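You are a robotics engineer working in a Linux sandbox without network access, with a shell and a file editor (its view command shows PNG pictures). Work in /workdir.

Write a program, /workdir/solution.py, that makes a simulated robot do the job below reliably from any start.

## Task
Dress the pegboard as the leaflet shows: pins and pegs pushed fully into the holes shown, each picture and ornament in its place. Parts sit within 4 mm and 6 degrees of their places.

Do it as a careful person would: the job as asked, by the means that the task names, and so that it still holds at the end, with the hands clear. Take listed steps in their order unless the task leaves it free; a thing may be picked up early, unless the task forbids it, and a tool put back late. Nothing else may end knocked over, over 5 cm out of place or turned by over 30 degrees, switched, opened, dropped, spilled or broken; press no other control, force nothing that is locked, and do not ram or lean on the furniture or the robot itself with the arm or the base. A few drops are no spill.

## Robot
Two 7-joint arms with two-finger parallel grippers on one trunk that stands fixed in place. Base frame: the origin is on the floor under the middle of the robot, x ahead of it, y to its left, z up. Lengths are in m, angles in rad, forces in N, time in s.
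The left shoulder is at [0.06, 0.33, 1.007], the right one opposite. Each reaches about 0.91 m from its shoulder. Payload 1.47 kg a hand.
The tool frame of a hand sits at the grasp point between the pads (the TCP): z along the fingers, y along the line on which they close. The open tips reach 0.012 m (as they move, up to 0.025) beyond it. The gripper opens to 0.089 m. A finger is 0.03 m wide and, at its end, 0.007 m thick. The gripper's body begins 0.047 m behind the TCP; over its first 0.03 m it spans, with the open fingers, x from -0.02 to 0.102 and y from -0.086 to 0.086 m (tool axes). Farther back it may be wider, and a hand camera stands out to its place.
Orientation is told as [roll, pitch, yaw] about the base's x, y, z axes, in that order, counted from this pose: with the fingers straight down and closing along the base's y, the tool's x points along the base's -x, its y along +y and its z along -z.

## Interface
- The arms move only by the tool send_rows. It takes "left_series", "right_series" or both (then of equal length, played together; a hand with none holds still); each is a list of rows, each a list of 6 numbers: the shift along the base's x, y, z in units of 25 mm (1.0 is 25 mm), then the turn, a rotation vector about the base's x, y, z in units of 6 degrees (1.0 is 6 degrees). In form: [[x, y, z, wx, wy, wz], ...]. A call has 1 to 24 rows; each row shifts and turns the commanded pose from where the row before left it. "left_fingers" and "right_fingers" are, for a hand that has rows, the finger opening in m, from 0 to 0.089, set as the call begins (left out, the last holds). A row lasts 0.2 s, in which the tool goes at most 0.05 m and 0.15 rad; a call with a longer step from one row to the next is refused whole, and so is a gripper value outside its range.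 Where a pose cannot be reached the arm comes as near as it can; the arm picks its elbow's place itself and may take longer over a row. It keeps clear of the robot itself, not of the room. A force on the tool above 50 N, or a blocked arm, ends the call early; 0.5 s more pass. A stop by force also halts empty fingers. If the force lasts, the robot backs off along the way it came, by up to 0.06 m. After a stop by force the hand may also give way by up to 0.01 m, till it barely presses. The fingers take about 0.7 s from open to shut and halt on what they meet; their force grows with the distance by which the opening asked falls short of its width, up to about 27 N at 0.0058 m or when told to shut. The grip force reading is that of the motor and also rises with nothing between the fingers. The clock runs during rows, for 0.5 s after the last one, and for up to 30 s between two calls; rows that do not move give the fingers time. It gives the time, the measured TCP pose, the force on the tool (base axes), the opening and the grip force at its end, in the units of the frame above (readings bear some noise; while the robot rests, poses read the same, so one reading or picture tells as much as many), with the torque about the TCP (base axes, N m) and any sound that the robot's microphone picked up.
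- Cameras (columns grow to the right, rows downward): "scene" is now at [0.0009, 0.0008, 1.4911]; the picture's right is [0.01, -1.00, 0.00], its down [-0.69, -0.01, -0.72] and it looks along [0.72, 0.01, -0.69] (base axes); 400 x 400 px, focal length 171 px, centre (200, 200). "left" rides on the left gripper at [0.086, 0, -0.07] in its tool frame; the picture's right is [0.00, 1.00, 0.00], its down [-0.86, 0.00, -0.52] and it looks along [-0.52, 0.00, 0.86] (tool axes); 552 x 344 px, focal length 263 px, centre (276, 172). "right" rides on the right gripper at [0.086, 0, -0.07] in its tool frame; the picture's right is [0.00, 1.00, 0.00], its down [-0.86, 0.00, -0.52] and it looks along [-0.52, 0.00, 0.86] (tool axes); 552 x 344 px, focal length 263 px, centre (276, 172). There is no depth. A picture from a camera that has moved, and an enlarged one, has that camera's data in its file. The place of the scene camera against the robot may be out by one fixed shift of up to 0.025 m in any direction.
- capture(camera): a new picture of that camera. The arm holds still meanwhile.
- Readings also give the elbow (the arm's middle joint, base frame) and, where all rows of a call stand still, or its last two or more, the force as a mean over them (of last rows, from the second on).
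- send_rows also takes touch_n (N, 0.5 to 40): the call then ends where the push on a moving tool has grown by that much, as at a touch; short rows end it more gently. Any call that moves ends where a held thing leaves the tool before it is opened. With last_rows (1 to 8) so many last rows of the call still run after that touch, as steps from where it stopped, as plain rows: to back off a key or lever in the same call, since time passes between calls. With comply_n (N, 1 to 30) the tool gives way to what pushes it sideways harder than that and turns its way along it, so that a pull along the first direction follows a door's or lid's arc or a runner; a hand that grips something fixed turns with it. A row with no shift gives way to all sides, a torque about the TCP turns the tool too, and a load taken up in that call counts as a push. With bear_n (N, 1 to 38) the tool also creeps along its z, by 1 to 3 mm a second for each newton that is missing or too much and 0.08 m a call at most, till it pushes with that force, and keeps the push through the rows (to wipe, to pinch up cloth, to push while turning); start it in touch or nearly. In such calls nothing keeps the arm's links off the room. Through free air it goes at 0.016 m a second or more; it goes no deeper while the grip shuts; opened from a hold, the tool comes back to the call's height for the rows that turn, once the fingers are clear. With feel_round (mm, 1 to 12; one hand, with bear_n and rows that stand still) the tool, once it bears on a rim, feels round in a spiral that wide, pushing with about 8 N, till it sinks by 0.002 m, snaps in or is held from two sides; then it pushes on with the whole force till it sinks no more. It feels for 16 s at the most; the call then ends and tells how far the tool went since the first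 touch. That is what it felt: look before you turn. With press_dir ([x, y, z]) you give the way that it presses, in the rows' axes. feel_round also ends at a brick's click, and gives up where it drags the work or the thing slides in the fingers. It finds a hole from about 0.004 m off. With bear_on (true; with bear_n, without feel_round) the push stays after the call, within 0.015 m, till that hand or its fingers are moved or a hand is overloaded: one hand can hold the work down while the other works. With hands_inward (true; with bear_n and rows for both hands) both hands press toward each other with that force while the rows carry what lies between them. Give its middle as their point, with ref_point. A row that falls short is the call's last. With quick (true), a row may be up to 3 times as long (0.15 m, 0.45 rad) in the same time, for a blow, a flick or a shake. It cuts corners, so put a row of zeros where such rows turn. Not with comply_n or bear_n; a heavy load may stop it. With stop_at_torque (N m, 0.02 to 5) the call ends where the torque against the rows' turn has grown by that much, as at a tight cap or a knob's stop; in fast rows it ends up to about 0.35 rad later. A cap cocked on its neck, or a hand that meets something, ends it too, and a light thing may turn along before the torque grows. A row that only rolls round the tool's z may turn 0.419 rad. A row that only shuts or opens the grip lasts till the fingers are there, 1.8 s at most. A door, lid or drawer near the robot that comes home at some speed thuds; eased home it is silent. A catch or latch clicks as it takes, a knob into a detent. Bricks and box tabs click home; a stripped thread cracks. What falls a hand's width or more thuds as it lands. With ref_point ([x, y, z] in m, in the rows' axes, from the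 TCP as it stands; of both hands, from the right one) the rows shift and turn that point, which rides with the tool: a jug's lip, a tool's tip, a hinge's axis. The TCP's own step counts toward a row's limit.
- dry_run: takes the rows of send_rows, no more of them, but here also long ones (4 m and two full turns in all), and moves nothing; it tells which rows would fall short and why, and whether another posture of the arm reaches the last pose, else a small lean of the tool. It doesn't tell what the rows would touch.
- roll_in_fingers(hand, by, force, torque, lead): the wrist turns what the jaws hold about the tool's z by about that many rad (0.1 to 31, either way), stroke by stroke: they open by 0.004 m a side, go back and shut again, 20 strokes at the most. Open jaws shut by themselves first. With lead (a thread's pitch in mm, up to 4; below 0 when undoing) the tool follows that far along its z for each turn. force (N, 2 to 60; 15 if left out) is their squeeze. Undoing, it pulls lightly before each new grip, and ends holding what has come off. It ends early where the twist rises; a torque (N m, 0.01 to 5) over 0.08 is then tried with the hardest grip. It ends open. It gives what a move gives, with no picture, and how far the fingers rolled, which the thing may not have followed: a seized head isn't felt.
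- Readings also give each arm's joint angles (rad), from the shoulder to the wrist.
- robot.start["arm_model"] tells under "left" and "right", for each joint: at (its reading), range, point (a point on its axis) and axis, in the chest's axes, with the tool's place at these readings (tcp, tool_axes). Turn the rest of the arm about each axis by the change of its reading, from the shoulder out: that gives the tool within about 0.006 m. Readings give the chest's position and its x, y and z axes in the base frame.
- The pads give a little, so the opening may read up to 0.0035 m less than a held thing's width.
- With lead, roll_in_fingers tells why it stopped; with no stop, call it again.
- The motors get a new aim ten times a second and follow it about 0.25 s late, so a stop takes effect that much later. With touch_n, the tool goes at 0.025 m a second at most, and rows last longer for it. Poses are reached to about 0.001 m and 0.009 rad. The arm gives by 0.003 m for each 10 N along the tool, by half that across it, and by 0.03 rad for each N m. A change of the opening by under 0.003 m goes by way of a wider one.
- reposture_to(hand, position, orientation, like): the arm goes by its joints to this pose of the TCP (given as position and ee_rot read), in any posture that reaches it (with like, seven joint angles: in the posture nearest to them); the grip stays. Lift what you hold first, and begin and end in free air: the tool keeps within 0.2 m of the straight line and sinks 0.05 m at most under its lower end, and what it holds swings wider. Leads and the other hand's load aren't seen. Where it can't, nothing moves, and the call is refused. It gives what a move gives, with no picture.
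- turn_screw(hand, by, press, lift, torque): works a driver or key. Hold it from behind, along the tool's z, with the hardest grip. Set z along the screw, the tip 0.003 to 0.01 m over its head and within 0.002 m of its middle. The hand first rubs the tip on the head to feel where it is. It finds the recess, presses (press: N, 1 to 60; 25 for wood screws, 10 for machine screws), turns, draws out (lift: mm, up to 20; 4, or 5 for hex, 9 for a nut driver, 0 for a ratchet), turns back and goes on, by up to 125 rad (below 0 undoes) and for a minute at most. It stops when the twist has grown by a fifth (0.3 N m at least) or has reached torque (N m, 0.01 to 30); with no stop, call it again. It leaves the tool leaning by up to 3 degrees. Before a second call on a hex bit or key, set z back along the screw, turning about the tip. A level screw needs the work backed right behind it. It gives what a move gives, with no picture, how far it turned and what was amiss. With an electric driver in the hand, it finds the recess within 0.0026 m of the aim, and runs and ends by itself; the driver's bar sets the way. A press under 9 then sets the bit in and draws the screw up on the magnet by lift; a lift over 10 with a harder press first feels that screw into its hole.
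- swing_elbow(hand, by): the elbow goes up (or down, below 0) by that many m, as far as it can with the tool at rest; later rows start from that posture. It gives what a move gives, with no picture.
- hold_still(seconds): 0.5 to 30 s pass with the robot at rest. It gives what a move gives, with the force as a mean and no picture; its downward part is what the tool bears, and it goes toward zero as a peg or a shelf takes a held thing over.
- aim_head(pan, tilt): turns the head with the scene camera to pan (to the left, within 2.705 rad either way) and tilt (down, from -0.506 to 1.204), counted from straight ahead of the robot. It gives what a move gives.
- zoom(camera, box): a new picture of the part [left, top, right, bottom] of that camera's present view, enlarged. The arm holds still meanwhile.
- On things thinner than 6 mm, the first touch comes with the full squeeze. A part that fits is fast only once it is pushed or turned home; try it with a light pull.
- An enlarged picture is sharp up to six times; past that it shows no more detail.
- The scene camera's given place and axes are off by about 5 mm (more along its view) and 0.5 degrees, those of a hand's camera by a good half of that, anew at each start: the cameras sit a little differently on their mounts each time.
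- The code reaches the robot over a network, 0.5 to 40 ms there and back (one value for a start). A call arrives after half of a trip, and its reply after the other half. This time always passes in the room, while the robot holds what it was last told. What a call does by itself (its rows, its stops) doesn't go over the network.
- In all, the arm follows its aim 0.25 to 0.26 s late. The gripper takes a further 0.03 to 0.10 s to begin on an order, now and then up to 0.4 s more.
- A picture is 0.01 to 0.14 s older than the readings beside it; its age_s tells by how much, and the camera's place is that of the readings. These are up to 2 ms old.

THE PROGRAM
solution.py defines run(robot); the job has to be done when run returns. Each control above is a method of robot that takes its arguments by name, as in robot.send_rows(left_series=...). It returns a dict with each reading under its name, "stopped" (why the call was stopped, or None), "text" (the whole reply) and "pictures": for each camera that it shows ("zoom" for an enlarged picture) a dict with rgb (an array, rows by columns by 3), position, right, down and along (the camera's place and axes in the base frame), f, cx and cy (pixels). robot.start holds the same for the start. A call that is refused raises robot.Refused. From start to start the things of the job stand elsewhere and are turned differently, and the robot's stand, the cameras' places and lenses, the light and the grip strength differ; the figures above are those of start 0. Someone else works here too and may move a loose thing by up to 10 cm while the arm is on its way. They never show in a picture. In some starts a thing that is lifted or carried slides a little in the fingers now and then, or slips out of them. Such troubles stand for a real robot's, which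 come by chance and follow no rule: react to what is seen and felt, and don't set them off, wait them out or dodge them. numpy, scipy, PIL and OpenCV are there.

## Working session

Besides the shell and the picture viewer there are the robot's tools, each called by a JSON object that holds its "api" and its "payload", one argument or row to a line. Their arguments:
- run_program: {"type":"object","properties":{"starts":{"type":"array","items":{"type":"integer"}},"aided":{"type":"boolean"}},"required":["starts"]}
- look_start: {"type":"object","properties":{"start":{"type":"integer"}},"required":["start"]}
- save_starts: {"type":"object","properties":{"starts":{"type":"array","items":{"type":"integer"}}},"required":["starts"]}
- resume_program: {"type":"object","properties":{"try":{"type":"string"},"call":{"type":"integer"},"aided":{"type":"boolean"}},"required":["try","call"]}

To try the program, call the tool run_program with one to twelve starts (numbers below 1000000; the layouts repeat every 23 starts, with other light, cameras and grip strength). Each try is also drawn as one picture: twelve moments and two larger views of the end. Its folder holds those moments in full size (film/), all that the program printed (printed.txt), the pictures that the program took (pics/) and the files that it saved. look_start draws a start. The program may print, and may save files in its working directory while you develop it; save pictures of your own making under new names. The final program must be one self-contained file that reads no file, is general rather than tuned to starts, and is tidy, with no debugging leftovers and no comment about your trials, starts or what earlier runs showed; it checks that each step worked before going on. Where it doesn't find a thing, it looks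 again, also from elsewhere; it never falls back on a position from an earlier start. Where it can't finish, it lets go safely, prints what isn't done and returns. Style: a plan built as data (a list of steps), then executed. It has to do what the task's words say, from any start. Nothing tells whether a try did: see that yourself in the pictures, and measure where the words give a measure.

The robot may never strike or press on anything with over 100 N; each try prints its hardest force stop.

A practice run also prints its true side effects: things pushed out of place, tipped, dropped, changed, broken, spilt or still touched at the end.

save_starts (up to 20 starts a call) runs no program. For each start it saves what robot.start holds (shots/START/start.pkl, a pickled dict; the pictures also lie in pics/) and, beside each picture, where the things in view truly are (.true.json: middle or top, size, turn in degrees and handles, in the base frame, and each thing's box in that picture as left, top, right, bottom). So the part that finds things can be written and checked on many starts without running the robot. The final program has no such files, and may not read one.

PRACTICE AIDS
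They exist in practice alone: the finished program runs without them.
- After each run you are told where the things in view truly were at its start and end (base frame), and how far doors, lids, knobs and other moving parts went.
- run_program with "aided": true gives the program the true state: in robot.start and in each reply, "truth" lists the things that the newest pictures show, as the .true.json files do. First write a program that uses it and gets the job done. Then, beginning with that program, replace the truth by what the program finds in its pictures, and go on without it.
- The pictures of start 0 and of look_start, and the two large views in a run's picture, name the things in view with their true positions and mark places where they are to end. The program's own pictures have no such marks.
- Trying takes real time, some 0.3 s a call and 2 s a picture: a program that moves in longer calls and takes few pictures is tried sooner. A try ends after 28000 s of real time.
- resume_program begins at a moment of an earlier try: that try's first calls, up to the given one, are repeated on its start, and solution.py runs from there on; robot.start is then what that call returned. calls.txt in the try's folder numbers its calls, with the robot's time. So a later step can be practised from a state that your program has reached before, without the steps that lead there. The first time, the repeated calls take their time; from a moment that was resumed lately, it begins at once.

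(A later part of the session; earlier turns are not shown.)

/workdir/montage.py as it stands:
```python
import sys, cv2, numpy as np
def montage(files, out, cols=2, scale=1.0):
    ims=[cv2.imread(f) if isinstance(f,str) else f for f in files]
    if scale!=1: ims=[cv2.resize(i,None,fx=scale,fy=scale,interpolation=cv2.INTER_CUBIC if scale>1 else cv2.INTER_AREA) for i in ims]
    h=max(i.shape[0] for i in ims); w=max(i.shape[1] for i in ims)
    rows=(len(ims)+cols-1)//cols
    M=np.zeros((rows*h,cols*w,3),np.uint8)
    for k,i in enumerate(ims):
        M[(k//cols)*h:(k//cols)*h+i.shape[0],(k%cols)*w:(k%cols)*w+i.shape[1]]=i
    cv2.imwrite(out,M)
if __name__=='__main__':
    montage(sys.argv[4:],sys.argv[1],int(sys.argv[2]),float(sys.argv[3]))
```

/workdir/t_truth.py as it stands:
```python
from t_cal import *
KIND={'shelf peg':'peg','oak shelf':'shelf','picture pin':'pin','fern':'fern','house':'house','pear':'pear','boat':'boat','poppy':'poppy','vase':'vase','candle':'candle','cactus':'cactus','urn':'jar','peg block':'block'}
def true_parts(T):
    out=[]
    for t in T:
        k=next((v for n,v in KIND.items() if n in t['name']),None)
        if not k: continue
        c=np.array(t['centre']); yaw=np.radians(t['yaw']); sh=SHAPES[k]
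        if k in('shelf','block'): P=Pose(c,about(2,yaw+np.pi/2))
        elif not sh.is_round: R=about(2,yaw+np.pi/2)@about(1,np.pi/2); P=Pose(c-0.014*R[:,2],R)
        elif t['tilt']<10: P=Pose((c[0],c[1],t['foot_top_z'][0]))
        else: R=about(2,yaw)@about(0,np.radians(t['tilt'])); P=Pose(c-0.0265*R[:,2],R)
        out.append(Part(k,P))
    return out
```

```bash
cd /workdir && cat show.sh && ./show.sh 031_start21 300 540 220
```

```text
#!/bin/sh
# show.sh RUN FROM TO : notes between two call numbers, compact
awk -v a=$2 -v b=$3 '{n=substr($1,2)+0} n>=a && n<=b' runs/$1/notes.txt | grep -v " width " | sed 's/true-believed/t-b/; s/  */ /g; s/\[ /[/g; s/ \]/]/g; s/\. / /g; s/array//g' | cut -c1-${4:-170}
[308 467s] fit house 0.065 0.0 | left cost 0.2+0.7 open 76 z[1 -0 0.] x[-0 0 1.]
[312 474s] grip [-0.8 0 0.6] [0 0.3 -0.] 0.67 no truth
[316 482s] threaded off [1.6 0.1 6.4] F [-0.2 1 0.1] w 57.8
[317 484s] lowered off [0.8 -0.1 -0.5] F [0 -0.5 -0.3] w 57.8
[319 484s] held 66.5
[323 488s] placed house [1 -0.4 -0.8] share 0.69 no truth
[323 488s] PLAN fern 0.195 0.0 | left cost 1.2+0.8 open 68 z[-0.3 0 -1.] x[0.9 -0.1 -0.3]
[329 500s] pick fern [0.5 0.1 0.] share 0.68 no truth
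[340 516s] fit fern 0.195 0.0 | left cost 1.2+0.4 open 76 z[1 0 -0.3] x[0.3 -0 1.]
[344 521s] grip [-0.6 0 0.9] [0 0.3 -0.] 0.59 no truth
[347 527s] threaded off [-0.1 -0.3 8.6] F [0.7 -0.3 -0.1] w 58.2
[348 529s] lowered off [-0.9 -0.6 6.5] F [0.3 0.6 1.8] w 58.2
[350 529s] held 39.6
[353 533s] fit fern 0.195 0.0 | left cost 1.2+0.1 open 76 z[1 0 -0.3] x[0.3 -0 1.]
[356 534s] grip [-6.5 -0 2.6] [0 -1.5 0.] 0.59 no truth
[358 534s] grip [-6.5 -0 2.5] [-0 -1.5 0.] 0.63 no truth
[359 546s] fit fern 0.195 0.0 | left cost 1.2+0.0 open 76 z[1 0 -0.3] x[0.3 -0 1.]
[362 547s] grip [-0.1 0 -0.] [0 0.1 0.] 0.55 no truth
[366 555s] threaded off [1.1 -0 8.4] F [-0.6 -0.4 -0.1] w 58.2
[367 557s] lowered off [1.1 -0.4 3.1] F [-0.8 -0.2 0.5] w 58.2
[369 557s] held 62.3
[373 561s] placed fern [1.6 0.5 3.1] share 0.61 no truth
[373 561s] AGAIN fern
[379 578s] placed fern [0.9 -0.4 3.4] share 0.55 no truth
[379 578s] PLAN boat -0.065 -0.14 | left cost 0.0+0.4 open 76 z[0 0 -1.] x[1 0.1 0.]
[385 589s] pick boat [0.2 0 0.] share 0.76 no truth
[396 608s] fit boat -0.065 -0.14 | left cost 0.0+0.6 open 76 z[1 -0 0.] x[-0 -0 1.]
[400 616s] grip [-0.9 -0 0.3] [0 0.5 -0.] 0.6 no truth
[404 624s] threaded off [1.1 0.2 7.7] F [-1.2 0 -1.] w 58.0
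[405 626s] lowered off [-0.5 -0.5 -0.6] F [0.2 0.3 1.1] w 58.0
[407 626s] held 57.9
[411 630s] placed boat [-0.4 1.5 0.5] share 0.6 no truth
[411 630s] PLAN poppy -0.195 -0.14 | left cost 1.4+0.9 open 76 z[-0.1 -0 -1.] x[-1 -0 0.1]
[417 644s] pick poppy [-0 -0.1 0.] share 0.66 no truth
[430 662s] fit poppy -0.195 -0.14 | left cost 1.4+1.7 open 76 z[1 0 -0.1] x[-0.1 -0 -1.]
[434 669s] grip [0.4 0 0.5] [0 -0.3 0.] 0.61 no truth
[438 677s] threaded off [1.4 1.5 7.4] F [0.2 0.3 -0.3] w 58.0
[439 678s] lowered off [1.4 0.9 7.3] F [-0.2 -0.1 0.1] w 58.0
[441 678s] held 62.3
[445 682s] placed poppy [1.1 -1.5 -0.] share 0.63 no truth
[445 682s] PLAN pear 0.0 -0.07 | left cost 0.3+0.8 open 68 z[0 -0 -1.] x[1 0.2 0.]
[451 692s] pick pear [-0 0.2 0.] share 0.78 no truth
[462 710s] fit pear 0.0 -0.07 | left cost 0.3+1.2 open 68 z[1 -0 0.] x[-0 0 1.]
[466 714s] grip [-0.3 0 -0.5] [-0 1.1 0.] 0.66 no truth
[470 722s] threaded off [0.6 -0.2 8.4] F [-0.7 0.3 -1.1] w 50.1
[471 723s] lowered off [0.6 -0.1 8.4] F [-0.7 -0.4 0.2] w 50.1
[473 723s] held 66.7
[477 727s] placed pear [-0.1 0.8 -0.2] share 0.58 no truth
[477 727s] BACK fern 0.195 0.0 | left cost 0.0+1.3 open 76 z[1 -0 0.] x[0 0 1.]
[499 760s] fit fern 0.195 0.0 | left cost 0.0+4.1 open 76 z[1 -0 -0.] x[0 0 1.]
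[503 765s] grip [0.7 -0 1.3] [0 0.1 -0.] 0.58 no truth
[507 772s] threaded off [1.2 -0.2 8.9] F [-0.8 -0.2 -0.4] w 57.9
[508 773s] lowered off [1.2 -0.4 8.8] F [0 -0.2 0.2] w 57.9
[510 773s] held 64.5
[511 773s] sound heard: thud, thud
[514 777s] placed fern [1.5 0.4 0.9] share 0.07 no truth
[514 777s] AGAIN fern
[520 793s] placed fern [-1.5 0.6 -0.2] share 0.07 no truth
[524 796s] placed fern [-1.6 -0.8 0.1] share 0.04 no truth
[524 796s] SETBACK the fern is not in its place
```

```bash
cd /workdir && export OMP_NUM_THREADS=1 && cat t_log.py | head -60 && python t_log.py 031_start21 335 520 && ./show.sh 031_start21 0 300 170 | grep -n "0.195 0.0" 
```

```text
from t_truth import *
from montage import montage
import glob,logs
def loadrun(run,lo=0,hi=1e9):
    D=logs.read(f'runs/{run}/log.pkl'); mounts={k:Pose(*m) for k,m in D['mounts'].items()}; b=Pose(*D['board']); out=[]
    for l in D['log']:
        if not lo<=l['n']<=hi: continue
        pic=dict(rgb=cv2.imdecode(l['jpg'],1),f=l['f'],cx=l['centre'][0]+0.5,cy=l['centre'][1]+0.5)
        v=View(l['cam'],pic,Pose(*l['carrier']),mounts,l['opening']); v.n=l['n']; v.truth=l["truth"]; v.tag=l.get("tag"); v.opening=l['opening']
        v.parts=[Part(k,Pose(p,R),s) for k,p,R,s,h in l['parts']]; v.held=next((p for p,q in zip(v.parts,l['parts']) if q[4]),None); out.append(v)
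    return out,b
def overlay(v,b,parts=None,colour=(0,0,255),im=None):
    im=np.ascontiguousarray(v.rgb[:,:,::-1]) if im is None else im
    for p in parts if parts is not None else v.parts:
        if not v.inside(v.project(p.middle),-100) or v.pose.inv(p.middle)[2]<0.02: continue
        room=Room(fixtures(b)+[s for o in v.parts if np.linalg.norm(o.middle-p.middle)>0.012 for s in o.solids()])
        pts,n=outline(p.shape,p.pose,v,room)
        for q in v.project(pts): cv2.circle(im,(int(round(q[0])),int(round(q[1]))),1,colour,-1)
    cv2.putText(im,str(v.n),(3,15),0,0.5,(255,255,0)); return im
if __name__=='__main__':
    if len(sys.argv)==4: V,b=loadrun(sys.argv[1],int(sys.argv[2]),int(sys.argv[3])); print(*[f'{v.n}{v.camera[0]}' for v in V])
    else:
        ns=list(map(int,sys.argv[4:])); V,b=loadrun(sys.argv[1],min(ns),max(ns))
        montage([overlay(v,b,[] if 'BARE' in os.environ else None) for v in V if v.n in ns],'v/a.png',int(sys.argv[2]),float(sys.argv[3]))
343l 344r 349l 350r 355l 356r 357l 358r 361l 362r 368l 369r 372l 373r 378l 379r 385l 399l 400r 406l 407r 410l 411r 417l 433l 434r 440l 441r 444l 445r 451l 465l 466r 472l 473r 476l 477r 502l 503r 509l 510r 513l 514r 519l 520r
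37:[203 292s] PLAN pin 0.195 0.0 | right cost 0.3+0.4 open 32 z[0 0.5 -0.9] x[0 0.9 0.5]
40:[228 329s] fit pin 0.195 0.0 | right cost 0.3+1.5 open 32 z[0.9 0.5 -0.2] x[-0.5 0.8 -0.3]
```

```bash
cd /workdir && cat src/a_head.py src/d_arm.py
```

```text
"""Dress the pegboard as the leaflet shows.

The hands calibrate their cameras on the board's holes and survey the table. Then the steps of PLAN are
done in the leaflet's order: each part is measured from close by, picked up, measured again in the fingers,
fitted by feel and checked by sight.
"""
import contextlib
import functools
import itertools
from collections import Counter, namedtuple
from dataclasses import dataclass, field

import cv2
import numpy as np
from scipy.optimize import least_squares
from scipy.sparse.csgraph import dijkstra
from scipy.spatial.distance import cdist
from scipy.spatial.transform import Rotation

# ---------------------------------------------------------------------------------------------- the plan
# Board frame: the origin is the middle hole of the top row; x goes into the board, y to the left, z up.
# A step's y and z are those of its hole, or its middle and its row of pegs. The order within a stage is free.

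Step = namedtuple("Step", "stage action kind y z")
COLUMN, ROW, SHELF_THICKNESS = 0.065, 0.070, 0.018


def hole(column, row):
    return (3 - column) * COLUMN, -row * ROW


PLAN = [
    Step(1, "push in", "pin", *hole(6, 2)),
    Step(1, "push in", "pin", *hole(4, 2)),
    Step(1, "push in", "pin", *hole(3, 1)),
    Step(1, "push in", "pin", *hole(2, 0)),
    Step(1, "push in", "pin", *hole(0, 0)),
    Step(2, "hang", "pear", *hole(3, 1)),
    Step(2, "hang", "house", *hole(2, 0)),
    Step(2, "hang", "fern", *hole(0, 0)),
    Step(2, "hang", "boat", *hole(4, 2)),
    Step(2, "hang", "poppy", *hole(6, 2)),
    Step(3, "push in", "peg", *hole(6, 1)),
    Step(3, "push in", "peg", *hole(4, 1)),
    Step(3, "push in", "peg", *hole(2, 3)),
    Step(3, "push in", "peg", *hole(0, 3)),
    Step(4, "lay on", "shelf", *hole(1, 3)),
    Step(4, "lay on", "shelf", *hole(5, 1)),
    Step(5, "stand", "vase", 0.175, -3 * ROW),
    Step(5, "stand", "candle", 0.085, -3 * ROW),
    Step(5, "stand", "cactus", -0.085, -ROW),
    Step(5, "stand", "jar", -0.175, -ROW),
]

HOLES = np.array([(0.0, *hole(column, row)) for row in range(4) for column in range(7)])
HOLE_RADIUS, HOLE_DEPTH = 0.0062, 0.022
BOARD_SIDE, FOOT_HEIGHT = 0.232, 0.006
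TABLE_BELOW_TOP_ROW, TABLE_FRONT, TABLE_REAR, TABLE_SIDE = 0.305, -0.3, 0.14, 0.66
HANDS = ("left", "right")
X, Y, Z = np.eye(3)
AROUND = np.array([X, Y, Z, -X, -Y, -Z])
CORNERS = np.array(list(itertools.product((1, -1), repeat=3)))


class Setback(Exception):
    """A step did not go as planned and has to be begun again."""


class NoWay(Setback):
    """A move cannot be planned or is refused."""


# ---------------------------------------------------------------------------------------------- geometry

def unit(v):
    return v / np.linalg.norm(v, axis=-1, keepdims=True)


def wrap(angle):
    return (angle + np.pi) % (2 * np.pi) - np.pi


def turn(vector):
    return Rotation.from_rotvec(vector).as_matrix()


def turn_of(matrix):
    return Rotation.from_matrix(matrix).as_rotvec()


def about(axis, angle):
    """Rotation matrices about the axis 0, 1 or 2, for one angle or an array of them."""
    angle = np.asarray(angle, float)
    i, j = (axis + 1) % 3, (axis + 2) % 3
    m = np.zeros(angle.shape + (3, 3))
    m[..., axis, axis] = 1
    m[..., i, i] = m[..., j, j] = np.cos(angle)
    m[..., j, i] = np.sin(angle)
    m[..., i, j] = -m[..., j, i]
    return m


class Pose:
    """A rigid transform; `a @ b` chains two and `a(points)` maps points."""

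    def __init__(self, p=(0, 0, 0), R=np.eye(3)):
        self.p, self.R = np.array(p, float), np.array(R, float)

    def __matmul__(self, other):
        return Pose(self(other.p), self.R @ other.R)

    def __call__(self, points):
        return np.asarray(points, float) @ self.R.T + self.p

    @property
    def inv(self):
        return Pose(-self.p @ self.R, self.R.T)

    def shifted(self, by):
        return Pose(self.p + by, self.R)

    def towards(self, other, share):
        return Pose(self.p + share * (other.p - self.p), turn(share * turn_of(other.R @ self.R.T)) @ self.R)

    def gap(self, other):
        """Distance and angle to another pose."""
        return np.linalg.norm(other.p - self.p), np.linalg.norm(turn_of(other.R @ self.R.T))


def small_pose(six):
    return Pose(six[:3], turn(six[3:6]))


FINGERS_DOWN = np.diag([-1.0, 1.0, -1.0])


def from_angles(angles):
    return Rotation.from_euler("xyz", angles).as_matrix() @ FINGERS_DOWN


def to_angles(R):
    m = R @ FINGERS_DOWN
    yaw = np.arctan2(m[1, 0], m[0, 0])
    m = about(2, -yaw) @ m
    return [float(np.arctan2(-m[1, 2], m[1, 1])), float(np.arctan2(-m[2, 0], m[0, 0])), float(yaw)]


# ---------------------------------------------------------------------------------------------- moving an arm

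def cheapest_path(costs, is_clear):
    """Nodes from node 0 to node 1 over edges that are clear, with needless ones left out; or None."""
    for _ in range(150):
        before, path = dijkstra(costs, indices=0, return_predecessors=True)[1], [1]
        while before[path[0]] >= 0:
            path.insert(0, before[path[0]])
        blocked = next((edge for edge in zip(path, path[1:]) if not is_clear(*edge)), None)
        if blocked is None:
            short = path[:1]
            while short[-1] != 1:
                short.append(next(node for node in reversed(path) if is_clear(short[-1], node)))
            return short if short[0] == 0 else None
        costs[blocked] = np.inf
    return None


class Arm:
    """One arm: its readings, its planning and its moves."""

    def __init__(self, job, side):
        self.job, self.side = job, side
        start = job.robot.start
        self.chain = Chain(start["arm_model"][side], start["chest position"])
        self.outward = np.sign(self.chain.shoulder[1])
        self.load, self.grip, self.grasp = None, None, None
        self.random = np.random.default_rng(0)

    def reading(self, name):
        return np.array(self.job.reply[f"{self.side}_{name}"], float)

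    @property
    def pose(self):
        return Pose(self.reading("position"), from_angles(self.reading("ee_rot")))

    @property
    def q(self):
        return self.reading("joint angles")

    @property
    def opening(self):
        return float(self.reading("grip_width"))

    @property
    def other(self):
        return next(arm for arm in self.job.arms if arm is not self)

    def balls(self):
        """The balls of the hand and of what it holds, in the tool frame."""
        balls = hand_balls(self.opening)
        if self.load:
            held = self.load.shape.balls
            balls = np.vstack([balls, np.c_[self.grip(held[:, :3]), held[:, 3]]])
        return balls

    def solids(self, q=None):
        """The whole arm, as it stands or in a posture, as obstacles for the other one."""
        centres, radii = self.chain.link_balls((self.q if q is None else q)[None])
        pose = self.pose if q is None else self.chain.pose(q)
        boxes = [(Pose(centre), np.full(3, 0.85 * radius), True) for centre, radius in zip(centres[0], radii)]
        return boxes + [(pose @ Pose((0, 0, -0.12)), np.array([0.045, 0.07, 0.145]), False),
                        (pose @ Pose((0.07, 0, -0.08)), np.array([0.035, 0.02, 0.03]), False)]

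    # -- planning

    def link_clearance(self, q, room):
        centres, radii = self.chain.link_balls(q)
        return (room.distance(centres) - radii).min(1)

    def clearances(self, q, room, balls):
        """For each posture, the clearance of each ball of the hand and its load, and then of the links."""
        _, _, tcp, _, axes = self.chain.frames(q)
        centres = np.einsum("nij,bj->nbi", axes, balls[:, :3]) + tcp[:, None]
        return np.c_[room.distance(centres) - balls[:, 3], self.link_clearance(q, room)]

    def strain(self, q):
        """How awkward postures are: near a joint's end or full stretch, with the elbow low or inward."""
        elbow, wrist, _, _, _ = self.chain.frames(q)
        elbow, wrist = elbow - self.chain.shoulder, wrist - self.chain.shoulder
        return (4 * np.maximum(0.5 - self.chain.slack(q), 0) + 2 * np.maximum(1.1 - q[:, 3], 0)
                + 5 * np.maximum(0.15 - elbow[:, 2], 0) + 3 * np.maximum(0.25 - abs(q[:, 1]), 0)
                + 4 * np.maximum(self.outward * (0.6 * wrist[:, 1] - elbow[:, 1]), 0) + 3 * np.maximum(-q[:, 5], 0))

    def postures(self, pose, room):
        """Clear postures at a pose and their costs, the cheapest first."""
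        q = self.chain.postures(pose)
        if len(q):
            q = q[self.link_clearance(q, room) > 0.012]
        if not len(q):
            return q, np.zeros(0)
        cost = self.strain(q) + 0.15 * np.linalg.norm(q - self.q, axis=1)
        order = np.argsort(cost)
        return q[order], cost[order]

    def posture_for(self, poses, room):
        """A posture at the first pose from which straight moves reach the others, and its cost; or None."""
        options, costs = self.postures(poses[0], room)
        course = [a.towards(b, share) for a, b in zip(poses, poses[1:]) for share in (0.5, 1.0)]
        for q, cost in list(zip(options, costs))[:24:4]:
            trail = self.chain.follow(q, course) if course else q[None]
            if trail is not None and self.link_clearance(trail, room).min() > 0.012:
                return q, max(cost, self.strain(trail).max())
        return None

    def route(self, goal, room, careful):
        """Postures to go through so that moves by the joints reach a goal posture clear of everything, or None.

        A careful route has wider margins and keeps a load over the table.
        """
        ends, balls = np.array([self.q, goal]), self.balls()
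        end_gaps, end_places = self.clearances(ends, room, balls), self.chain.frames(ends)[2]
        if not careful:
            end_gaps = end_gaps.min(1, keepdims=True)
        front = self.job.table((TABLE_FRONT + 0.06, 0, 0))[0] if careful and self.load else 0.2

        def allowed(q):
            tcp = self.chain.frames(q)[2]
            away = np.linalg.norm(tcp[:, None] - end_places, axis=2)[..., None]
            wanted = np.minimum((end_gaps.clip(max=0.022) - 0.003 + 0.15 * away).min(1), 0.03)
            return (self.clearances(q, room, balls) > wanted).all(1) & (tcp[:, 0] > min(front, end_places[:, 0].min() - 0.015))

        @functools.cache
        def is_clear(a, b):
            return allowed(np.linspace(nodes[a], nodes[b], int(abs(nodes[b] - nodes[a]).max() / 0.04) + 3)).all()

        nodes = ends
        if is_clear(0, 1):
            return [goal]
        for spread in (0.15, 0.4, 0.9):
            shares = self.random.uniform(-0.1, 1.1, (200, 1)).clip(0, 1)
            noise = self.random.normal(0, spread, (200, 7)) * self.random.uniform(0, 1, (200, 1))
            places = end_places[0] + shares * (end_places[1] - end_places[0])
            places += self.random.uniform((-0.15, -0.06, -0.03), (0.08, 0.06, 0.08 + 0.15 * spread), (200, 3))
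            vias = self.chain.drawn_to(ends[0] + shares * (goal - ends[0]) + noise, places)
            nodes = np.vstack([nodes, vias[allowed(vias)]])
            heights = self.chain.frames(nodes)[2][:, 2]
            costs = cdist(nodes, nodes, "sqeuclidean") + 0.3 + 3 * np.maximum(heights - end_places[:, 2].max(), 0)
            if path := cheapest_path(costs, is_clear):
                return nodes[path[1:]]
        return None

    # -- moves

    def send(self, rows, opening=None, **options):
        """Play rows given in metres and radians; return why they were stopped, if they were."""
        series = (np.array(rows, float) / ([0.025] * 3 + [np.radians(6)] * 3)).tolist()
        for first in range(0, len(series), 24):
            arguments = {f"{self.side}_series": series[first:first + 24], **options}
            if opening is not None:
                arguments[f"{self.side}_fingers"] = float(np.clip(opening, 0, WIDE_OPEN))
            if self.job.call("send_rows", **arguments)["stopped"]:
                break
        return self.job.reply["stopped"]

    def rows_to(self, goal, stride):
        here = self.pose
        change = np.r_[goal.p - here.p, turn_of(goal.R @ here.R.T)]
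        count = int(max(np.linalg.norm(change[:3]) / stride, np.linalg.norm(change[3:]) / 0.1)) + 1
        return [change / count] * count

    def move(self, goal, opening=None, stride=0.025, exact=False):
        """Go straight to a pose through free air."""
        for _ in range(3):
            stopped = self.send(self.rows_to(goal, stride) + [np.zeros(6)] * 2, opening)
            if stopped and "left the tool" not in stopped:
                raise Setback(f"the {self.side} arm was stopped: {stopped}")
            distance, angle = self.pose.gap(goal)
            if distance < (0.0004 if exact else 0.003) and angle < (0.005 if exact else 0.02):
                return
        if distance > 0.003 or angle > 0.03:
            raise Setback(f"the {self.side} arm falls short of a pose")

    def feel(self, shift, force, stride=0.004):
        """Move slowly until the push grows by `force`; return whether it did."""
        return bool(self.send(self.rows_to(self.pose.shifted(shift), stride), touch_n=force))

    def fingers(self, opening):
        self.send([np.zeros(6)] * 5, opening)
        return self.opening

    def swing(self, goal, depth=0):
        """Go to a posture by the joints, in smaller legs if the robot refuses."""
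        start, pose = self.q, self.chain.pose(goal)
        try:
            reply = self.job.call("reposture_to", hand=self.side, position=pose.p.tolist(),
                                  orientation=to_angles(pose.R), like=goal.tolist())
        except NoWay:
            if depth == 3:
                raise
            self.swing((start + goal) / 2, depth + 1)
            self.swing(goal, depth + 1)
            return
        if reply["stopped"]:
            if depth == 3 or "left the tool" not in reply["stopped"]:
                raise Setback(f"the {self.side} arm was stopped: {reply['stopped']}")
            self.swing(goal, depth + 1)

    def travel(self, goal):
        """Go to a posture by a route that is clear of everything."""
        room = self.job.room(self)
        if (route := self.route(goal, room, careful=True)) is None:
            route = self.route(goal, room, careful=False)
        if route is None:
            raise NoWay(f"no clear way for the {self.side} arm")
        for posture in route:
            self.swing(posture)

    def go(self, pose):
        """Travel to a pose in the best posture; False if there is none or no way there."""
        room = self.job.room(self)
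        if found := room.clearance([pose], self.balls()).min() > 0.01 and self.posture_for([pose], room):
            with contextlib.suppress(NoWay):
                self.travel(found[0])
                return True
        return False

    def park(self):
        """Get out of the way of the other arm and of the head camera."""
        place = self.chain.shoulder + (0.2, 0.2 * self.outward, 0.1)
        if np.linalg.norm(self.pose.p - place) > 0.02:
            room = self.job.room(self)
            poses = [Pose(place, about(2, yaw) @ FINGERS_DOWN) for yaw in np.arange(8) * np.pi / 4]
            options = [option for pose in poses if (option := self.posture_for([pose], room))]
            for q, _ in sorted(options, key=lambda option: option[1])[:3]:
                with contextlib.suppress(NoWay):
                    return self.travel(q)
            raise NoWay(f"the {self.side} arm cannot get out of the way")


def looking(eye, target, up):
    """The tool pose that puts a hand's camera at `eye`, aimed at `target`, with the camera side towards `up`."""
    along = unit(np.subtract(target, eye))
    right = unit(np.cross(along, up))
    return Pose(eye, np.c_[right, np.cross(along, right), along]) @ CAMERA_MOUNT.inv
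```

```bash
cd /workdir && export OMP_NUM_THREADS=1 && ./show.sh 031_start21 203 245 200; BARE=1 python t_log.py 031_start21 4 0.7 343 344 349 350 355 356 368 369 372 373 502 503 509 510 513 514
```

```text
[203 292s] placed pin [-0.1 -0.6 -0.8] share 0.87 no truth
[203 292s] PLAN pin 0.195 0.0 | right cost 0.3+0.4 open 32 z[0 0.5 -0.9] x[0 0.9 0.5]
[210 303s] pick pin [-0.8 -0.9 0.] share 0.3 no truth
[212 304s] pick pin [-0.1 0.1 0.] share 0.53 no truth
[228 329s] fit pin 0.195 0.0 | right cost 0.3+1.5 open 32 z[0.9 0.5 -0.2] x[-0.5 0.8 -0.3]
[232 332s] grip [1 0 0.2] [-0 1.5 -0.] 0.67 no truth
[236 338s] entered off [-13.2 -0.4 -0.4] F [-0.1 0 0.8] w 13.6
[237 340s] pushed off [-0.6 1.6 -1.] F [-1 1.2 0.] w 13.6
[239 340s] held 66.1
[243 344s] placed pin [-0.5 0.2 -0.9] share 0.9 no truth
[243 344s] PLAN pear 0.0 -0.07 | right cost 0.0+0.7 open 68 z[0 0 -1.] x[1 0.1 0.]
```

View /workdir/v/a.png

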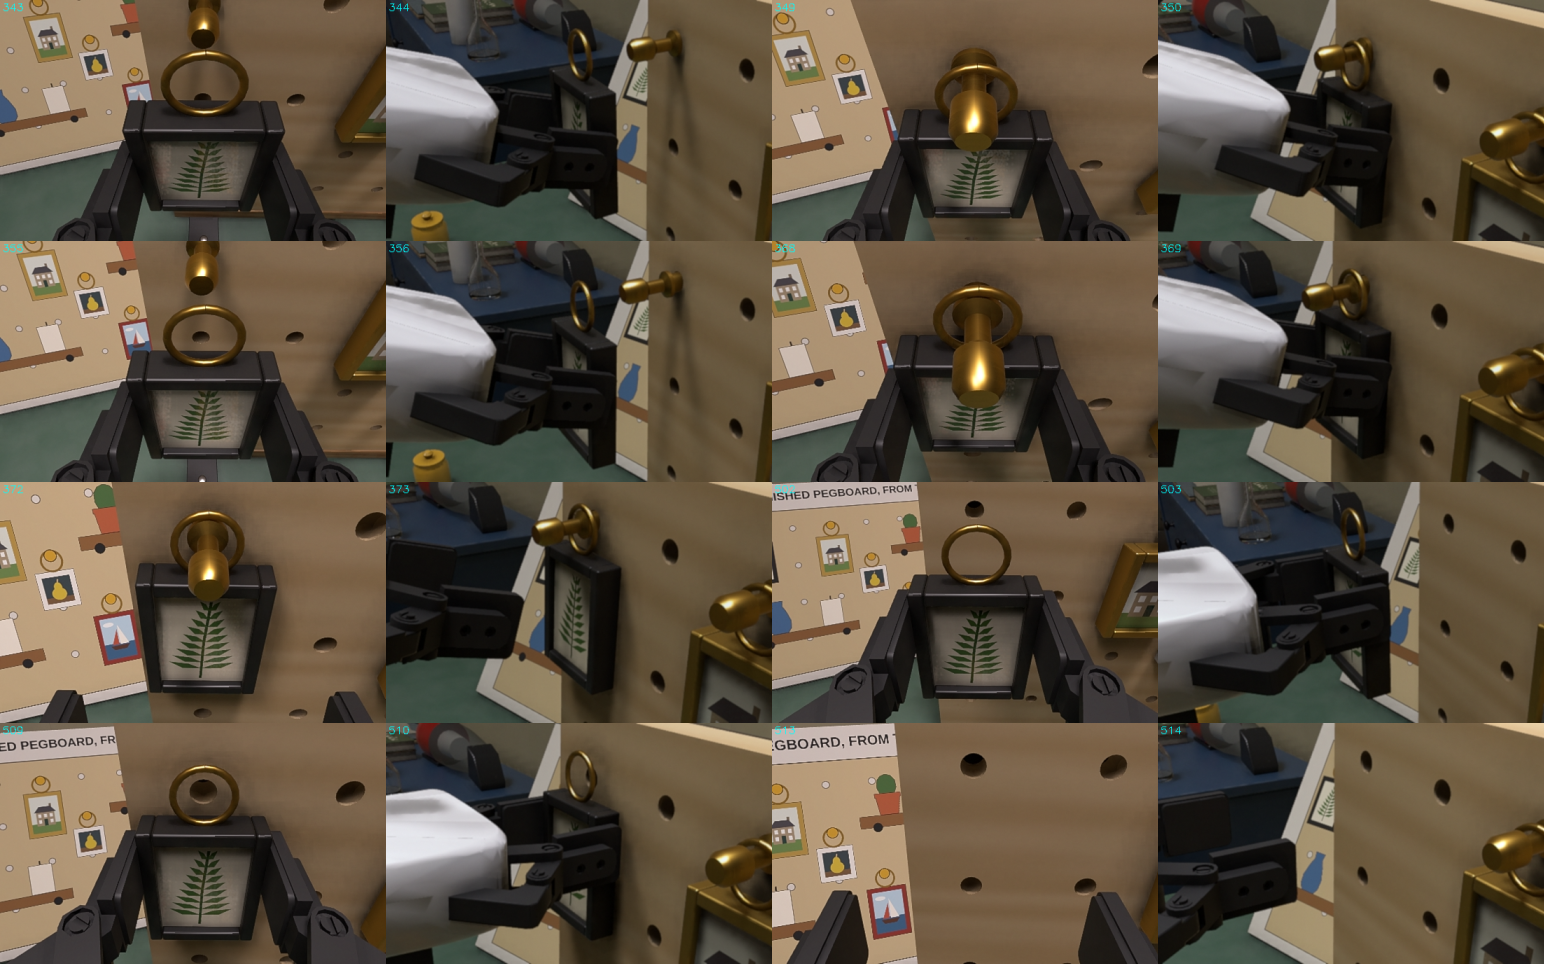

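```bash
cd /workdir && export OMP_NUM_THREADS=1 && ./show.sh 031_start21 1120 1180 200; echo ...; ./show.sh 031_start21 1340 1680 200 | grep -v SEEK | head -90;  python t_log.py 031_start21 1400 1620
```

```text
[1121 1969s] held 68.8
[1125 1973s] placed peg [0.3 -0.3 -1.] share 0.69 no truth
[1125 1973s] PLAN shelf 0.13 -0.21 | left cost 0.1+0.3 open 74 z[0 0 -1.] x[-0 -1 0.]
[1130 1985s] pick shelf [0.5 -0.9 0.] share 0.78 no truth
[1139 1996s] stop send_rows stopped in row 8 (left hand): the held thing left the tool; the commanded pose is now the measured one [0.5635, -0.0034, 0.8242] [0.2599, -0.5298, 1.1071]
[1139 1998s] SETBACK the shelf slipped out of the fingers
[1171 2047s] SEEK shelf 0.71 z [0 0 1.] no truth
...
[1340 2450s] dragged off F [0.8 0.5 8.] w 70.7
[1402 2602s] SURVEY missing {}
[1402 2602s] PLAN shelf 0.13 -0.21 | right cost 0.1+0.5 open 74 z[-0 0 -1.] x[0.1 1 0.]
[1407 2617s] pick shelf [-0.2 0.6 0.] share 0.88 no truth
[1415 2628s] stop send_rows stopped in row 8 (right hand): the held thing left the tool; the commanded pose is now the measured one [0.2603, 0.5301, 1.1071] [0.6799, -0.0556, 0.8239]
[1415 2630s] SETBACK the shelf slipped out of the fingers
[1482 2787s] SURVEY missing {}
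[1482 2787s] PLAN shelf 0.13 -0.21 | right cost 0.1+0.4 open 74 z[-0 0 -1.] x[0.1 1 0.]
[1488 2805s] pick shelf [0.2 0.3 0.] share 0.91 no truth
[1497 2818s] meet shelf 0.13 -0.21 | right cost 0.1+0.0 open 66 z[0 0 -1.] x[0 1 0.] | left cost 0.0+0.5 open 28 z[1 -0 0.] x[0 1 0.]
[1505 2830s] grip [0.8 -0 0.4] [0 -0.3 -0.] 0.73 no truth
[1517 2848s] fit shelf 0.13 -0.21 | left cost 0.0+0.5 open 36 z[1 -0 0.1] x[0 1 0.]
[1521 2853s] grip [-1.3 0 -0.2] [0 -0.2 0.] 0.71 no truth
[1525 2859s] lowered off [-0.7 0.2 13.] F [0.5 0.7 1.2] w 18.1
[1528 2862s] fit shelf 0.13 -0.21 | left cost 0.0+0.5 open 36 z[1 -0 0.1] x[0 1 0.]
[1531 2863s] grip [0 -0 0.1] [0 -0.5 0.] 0.71 no truth
[1535 2869s] lowered off [-1.3 -0 14.] F [-0.1 0.3 2.3] w 18.1
[1540 2874s] fit shelf 0.13 -0.21 | left cost 0.0+0.4 open 36 z[1 0 0.1] x[-0 1 0.]
[1543 2875s] grip [0.8 0 0.5] [0 -0.1 0.] 0.72 no truth
[1547 2881s] lowered off [0.2 -0.4 12.6] F [0 0.1 0.8] w 18.1
[1550 2884s] fit shelf 0.13 -0.21 | left cost 0.0+0.4 open 36 z[1 0 0.1] x[-0 1 0.]
[1553 2886s] grip [-0.3 0 -0.3] [-0 -0 -0.] 0.71 no truth
[1557 2891s] lowered off [-2.1 0.4 13.5] F [0.4 -0.1 1.5] w 18.1
[1560 2894s] fit shelf 0.13 -0.21 | left cost 0.0+0.4 open 36 z[1 0 0.1] x[-0 1 0.]
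[1563 2896s] grip [-0.1 -0 -0.] [0 0 0.] 0.71 no truth
[1567 2901s] lowered off [-0.8 1 13.3] F [-0.8 1.1 1.3] w 18.1
[1570 2904s] fit shelf 0.13 -0.21 | left cost 0.0+0.4 open 36 z[1 0 0.1] x[-0 1 0.]
[1573 2906s] grip [0.1 -0 -0.] [0 -0.3 0.] 0.71 no truth
[1577 2911s] lowered off [0 0 12.4] F [-0.8 -1.1 1.7] w 18.0
[1580 2915s] fit shelf 0.13 -0.21 | left cost 0.0+0.4 open 36 z[1 0 0.1] x[-0 1 0.]
[1583 2916s] grip [0.1 -0 0.] [-0 -0.2 0.] 0.72 no truth
[1587 2921s] lowered off [-0.6 -1 13.] F [-0.1 0.1 0.4] w 18.0
[1589 2924s] SETBACK the shelf does not go into its place
[1597 2944s] grip [-0.2 0 0.5] [-0 0 -0.] 0.55 no truth
[1599 2944s] grip [0.2 0 0.] [0 -0 -0.] 0.53 no truth
1401l 1402r 1407r 1419s 1420s 1421s 1422s 1426l 1429l 1434r 1437r 1441l 1442r 1449l 1450r 1459l 1463l 1468r 1473r 1477l 1478r 1481l 1482r 1488r 1504l 1505r 1520l 1521r 1530l 1531r 1542l 1543r 1552l 1553r 1562l 1563r 1572l 1573r 1582l 1583r 1596l 1597r 1598l 1599r 1607s 1608s 1609s 1610s 1614l 1617l
```

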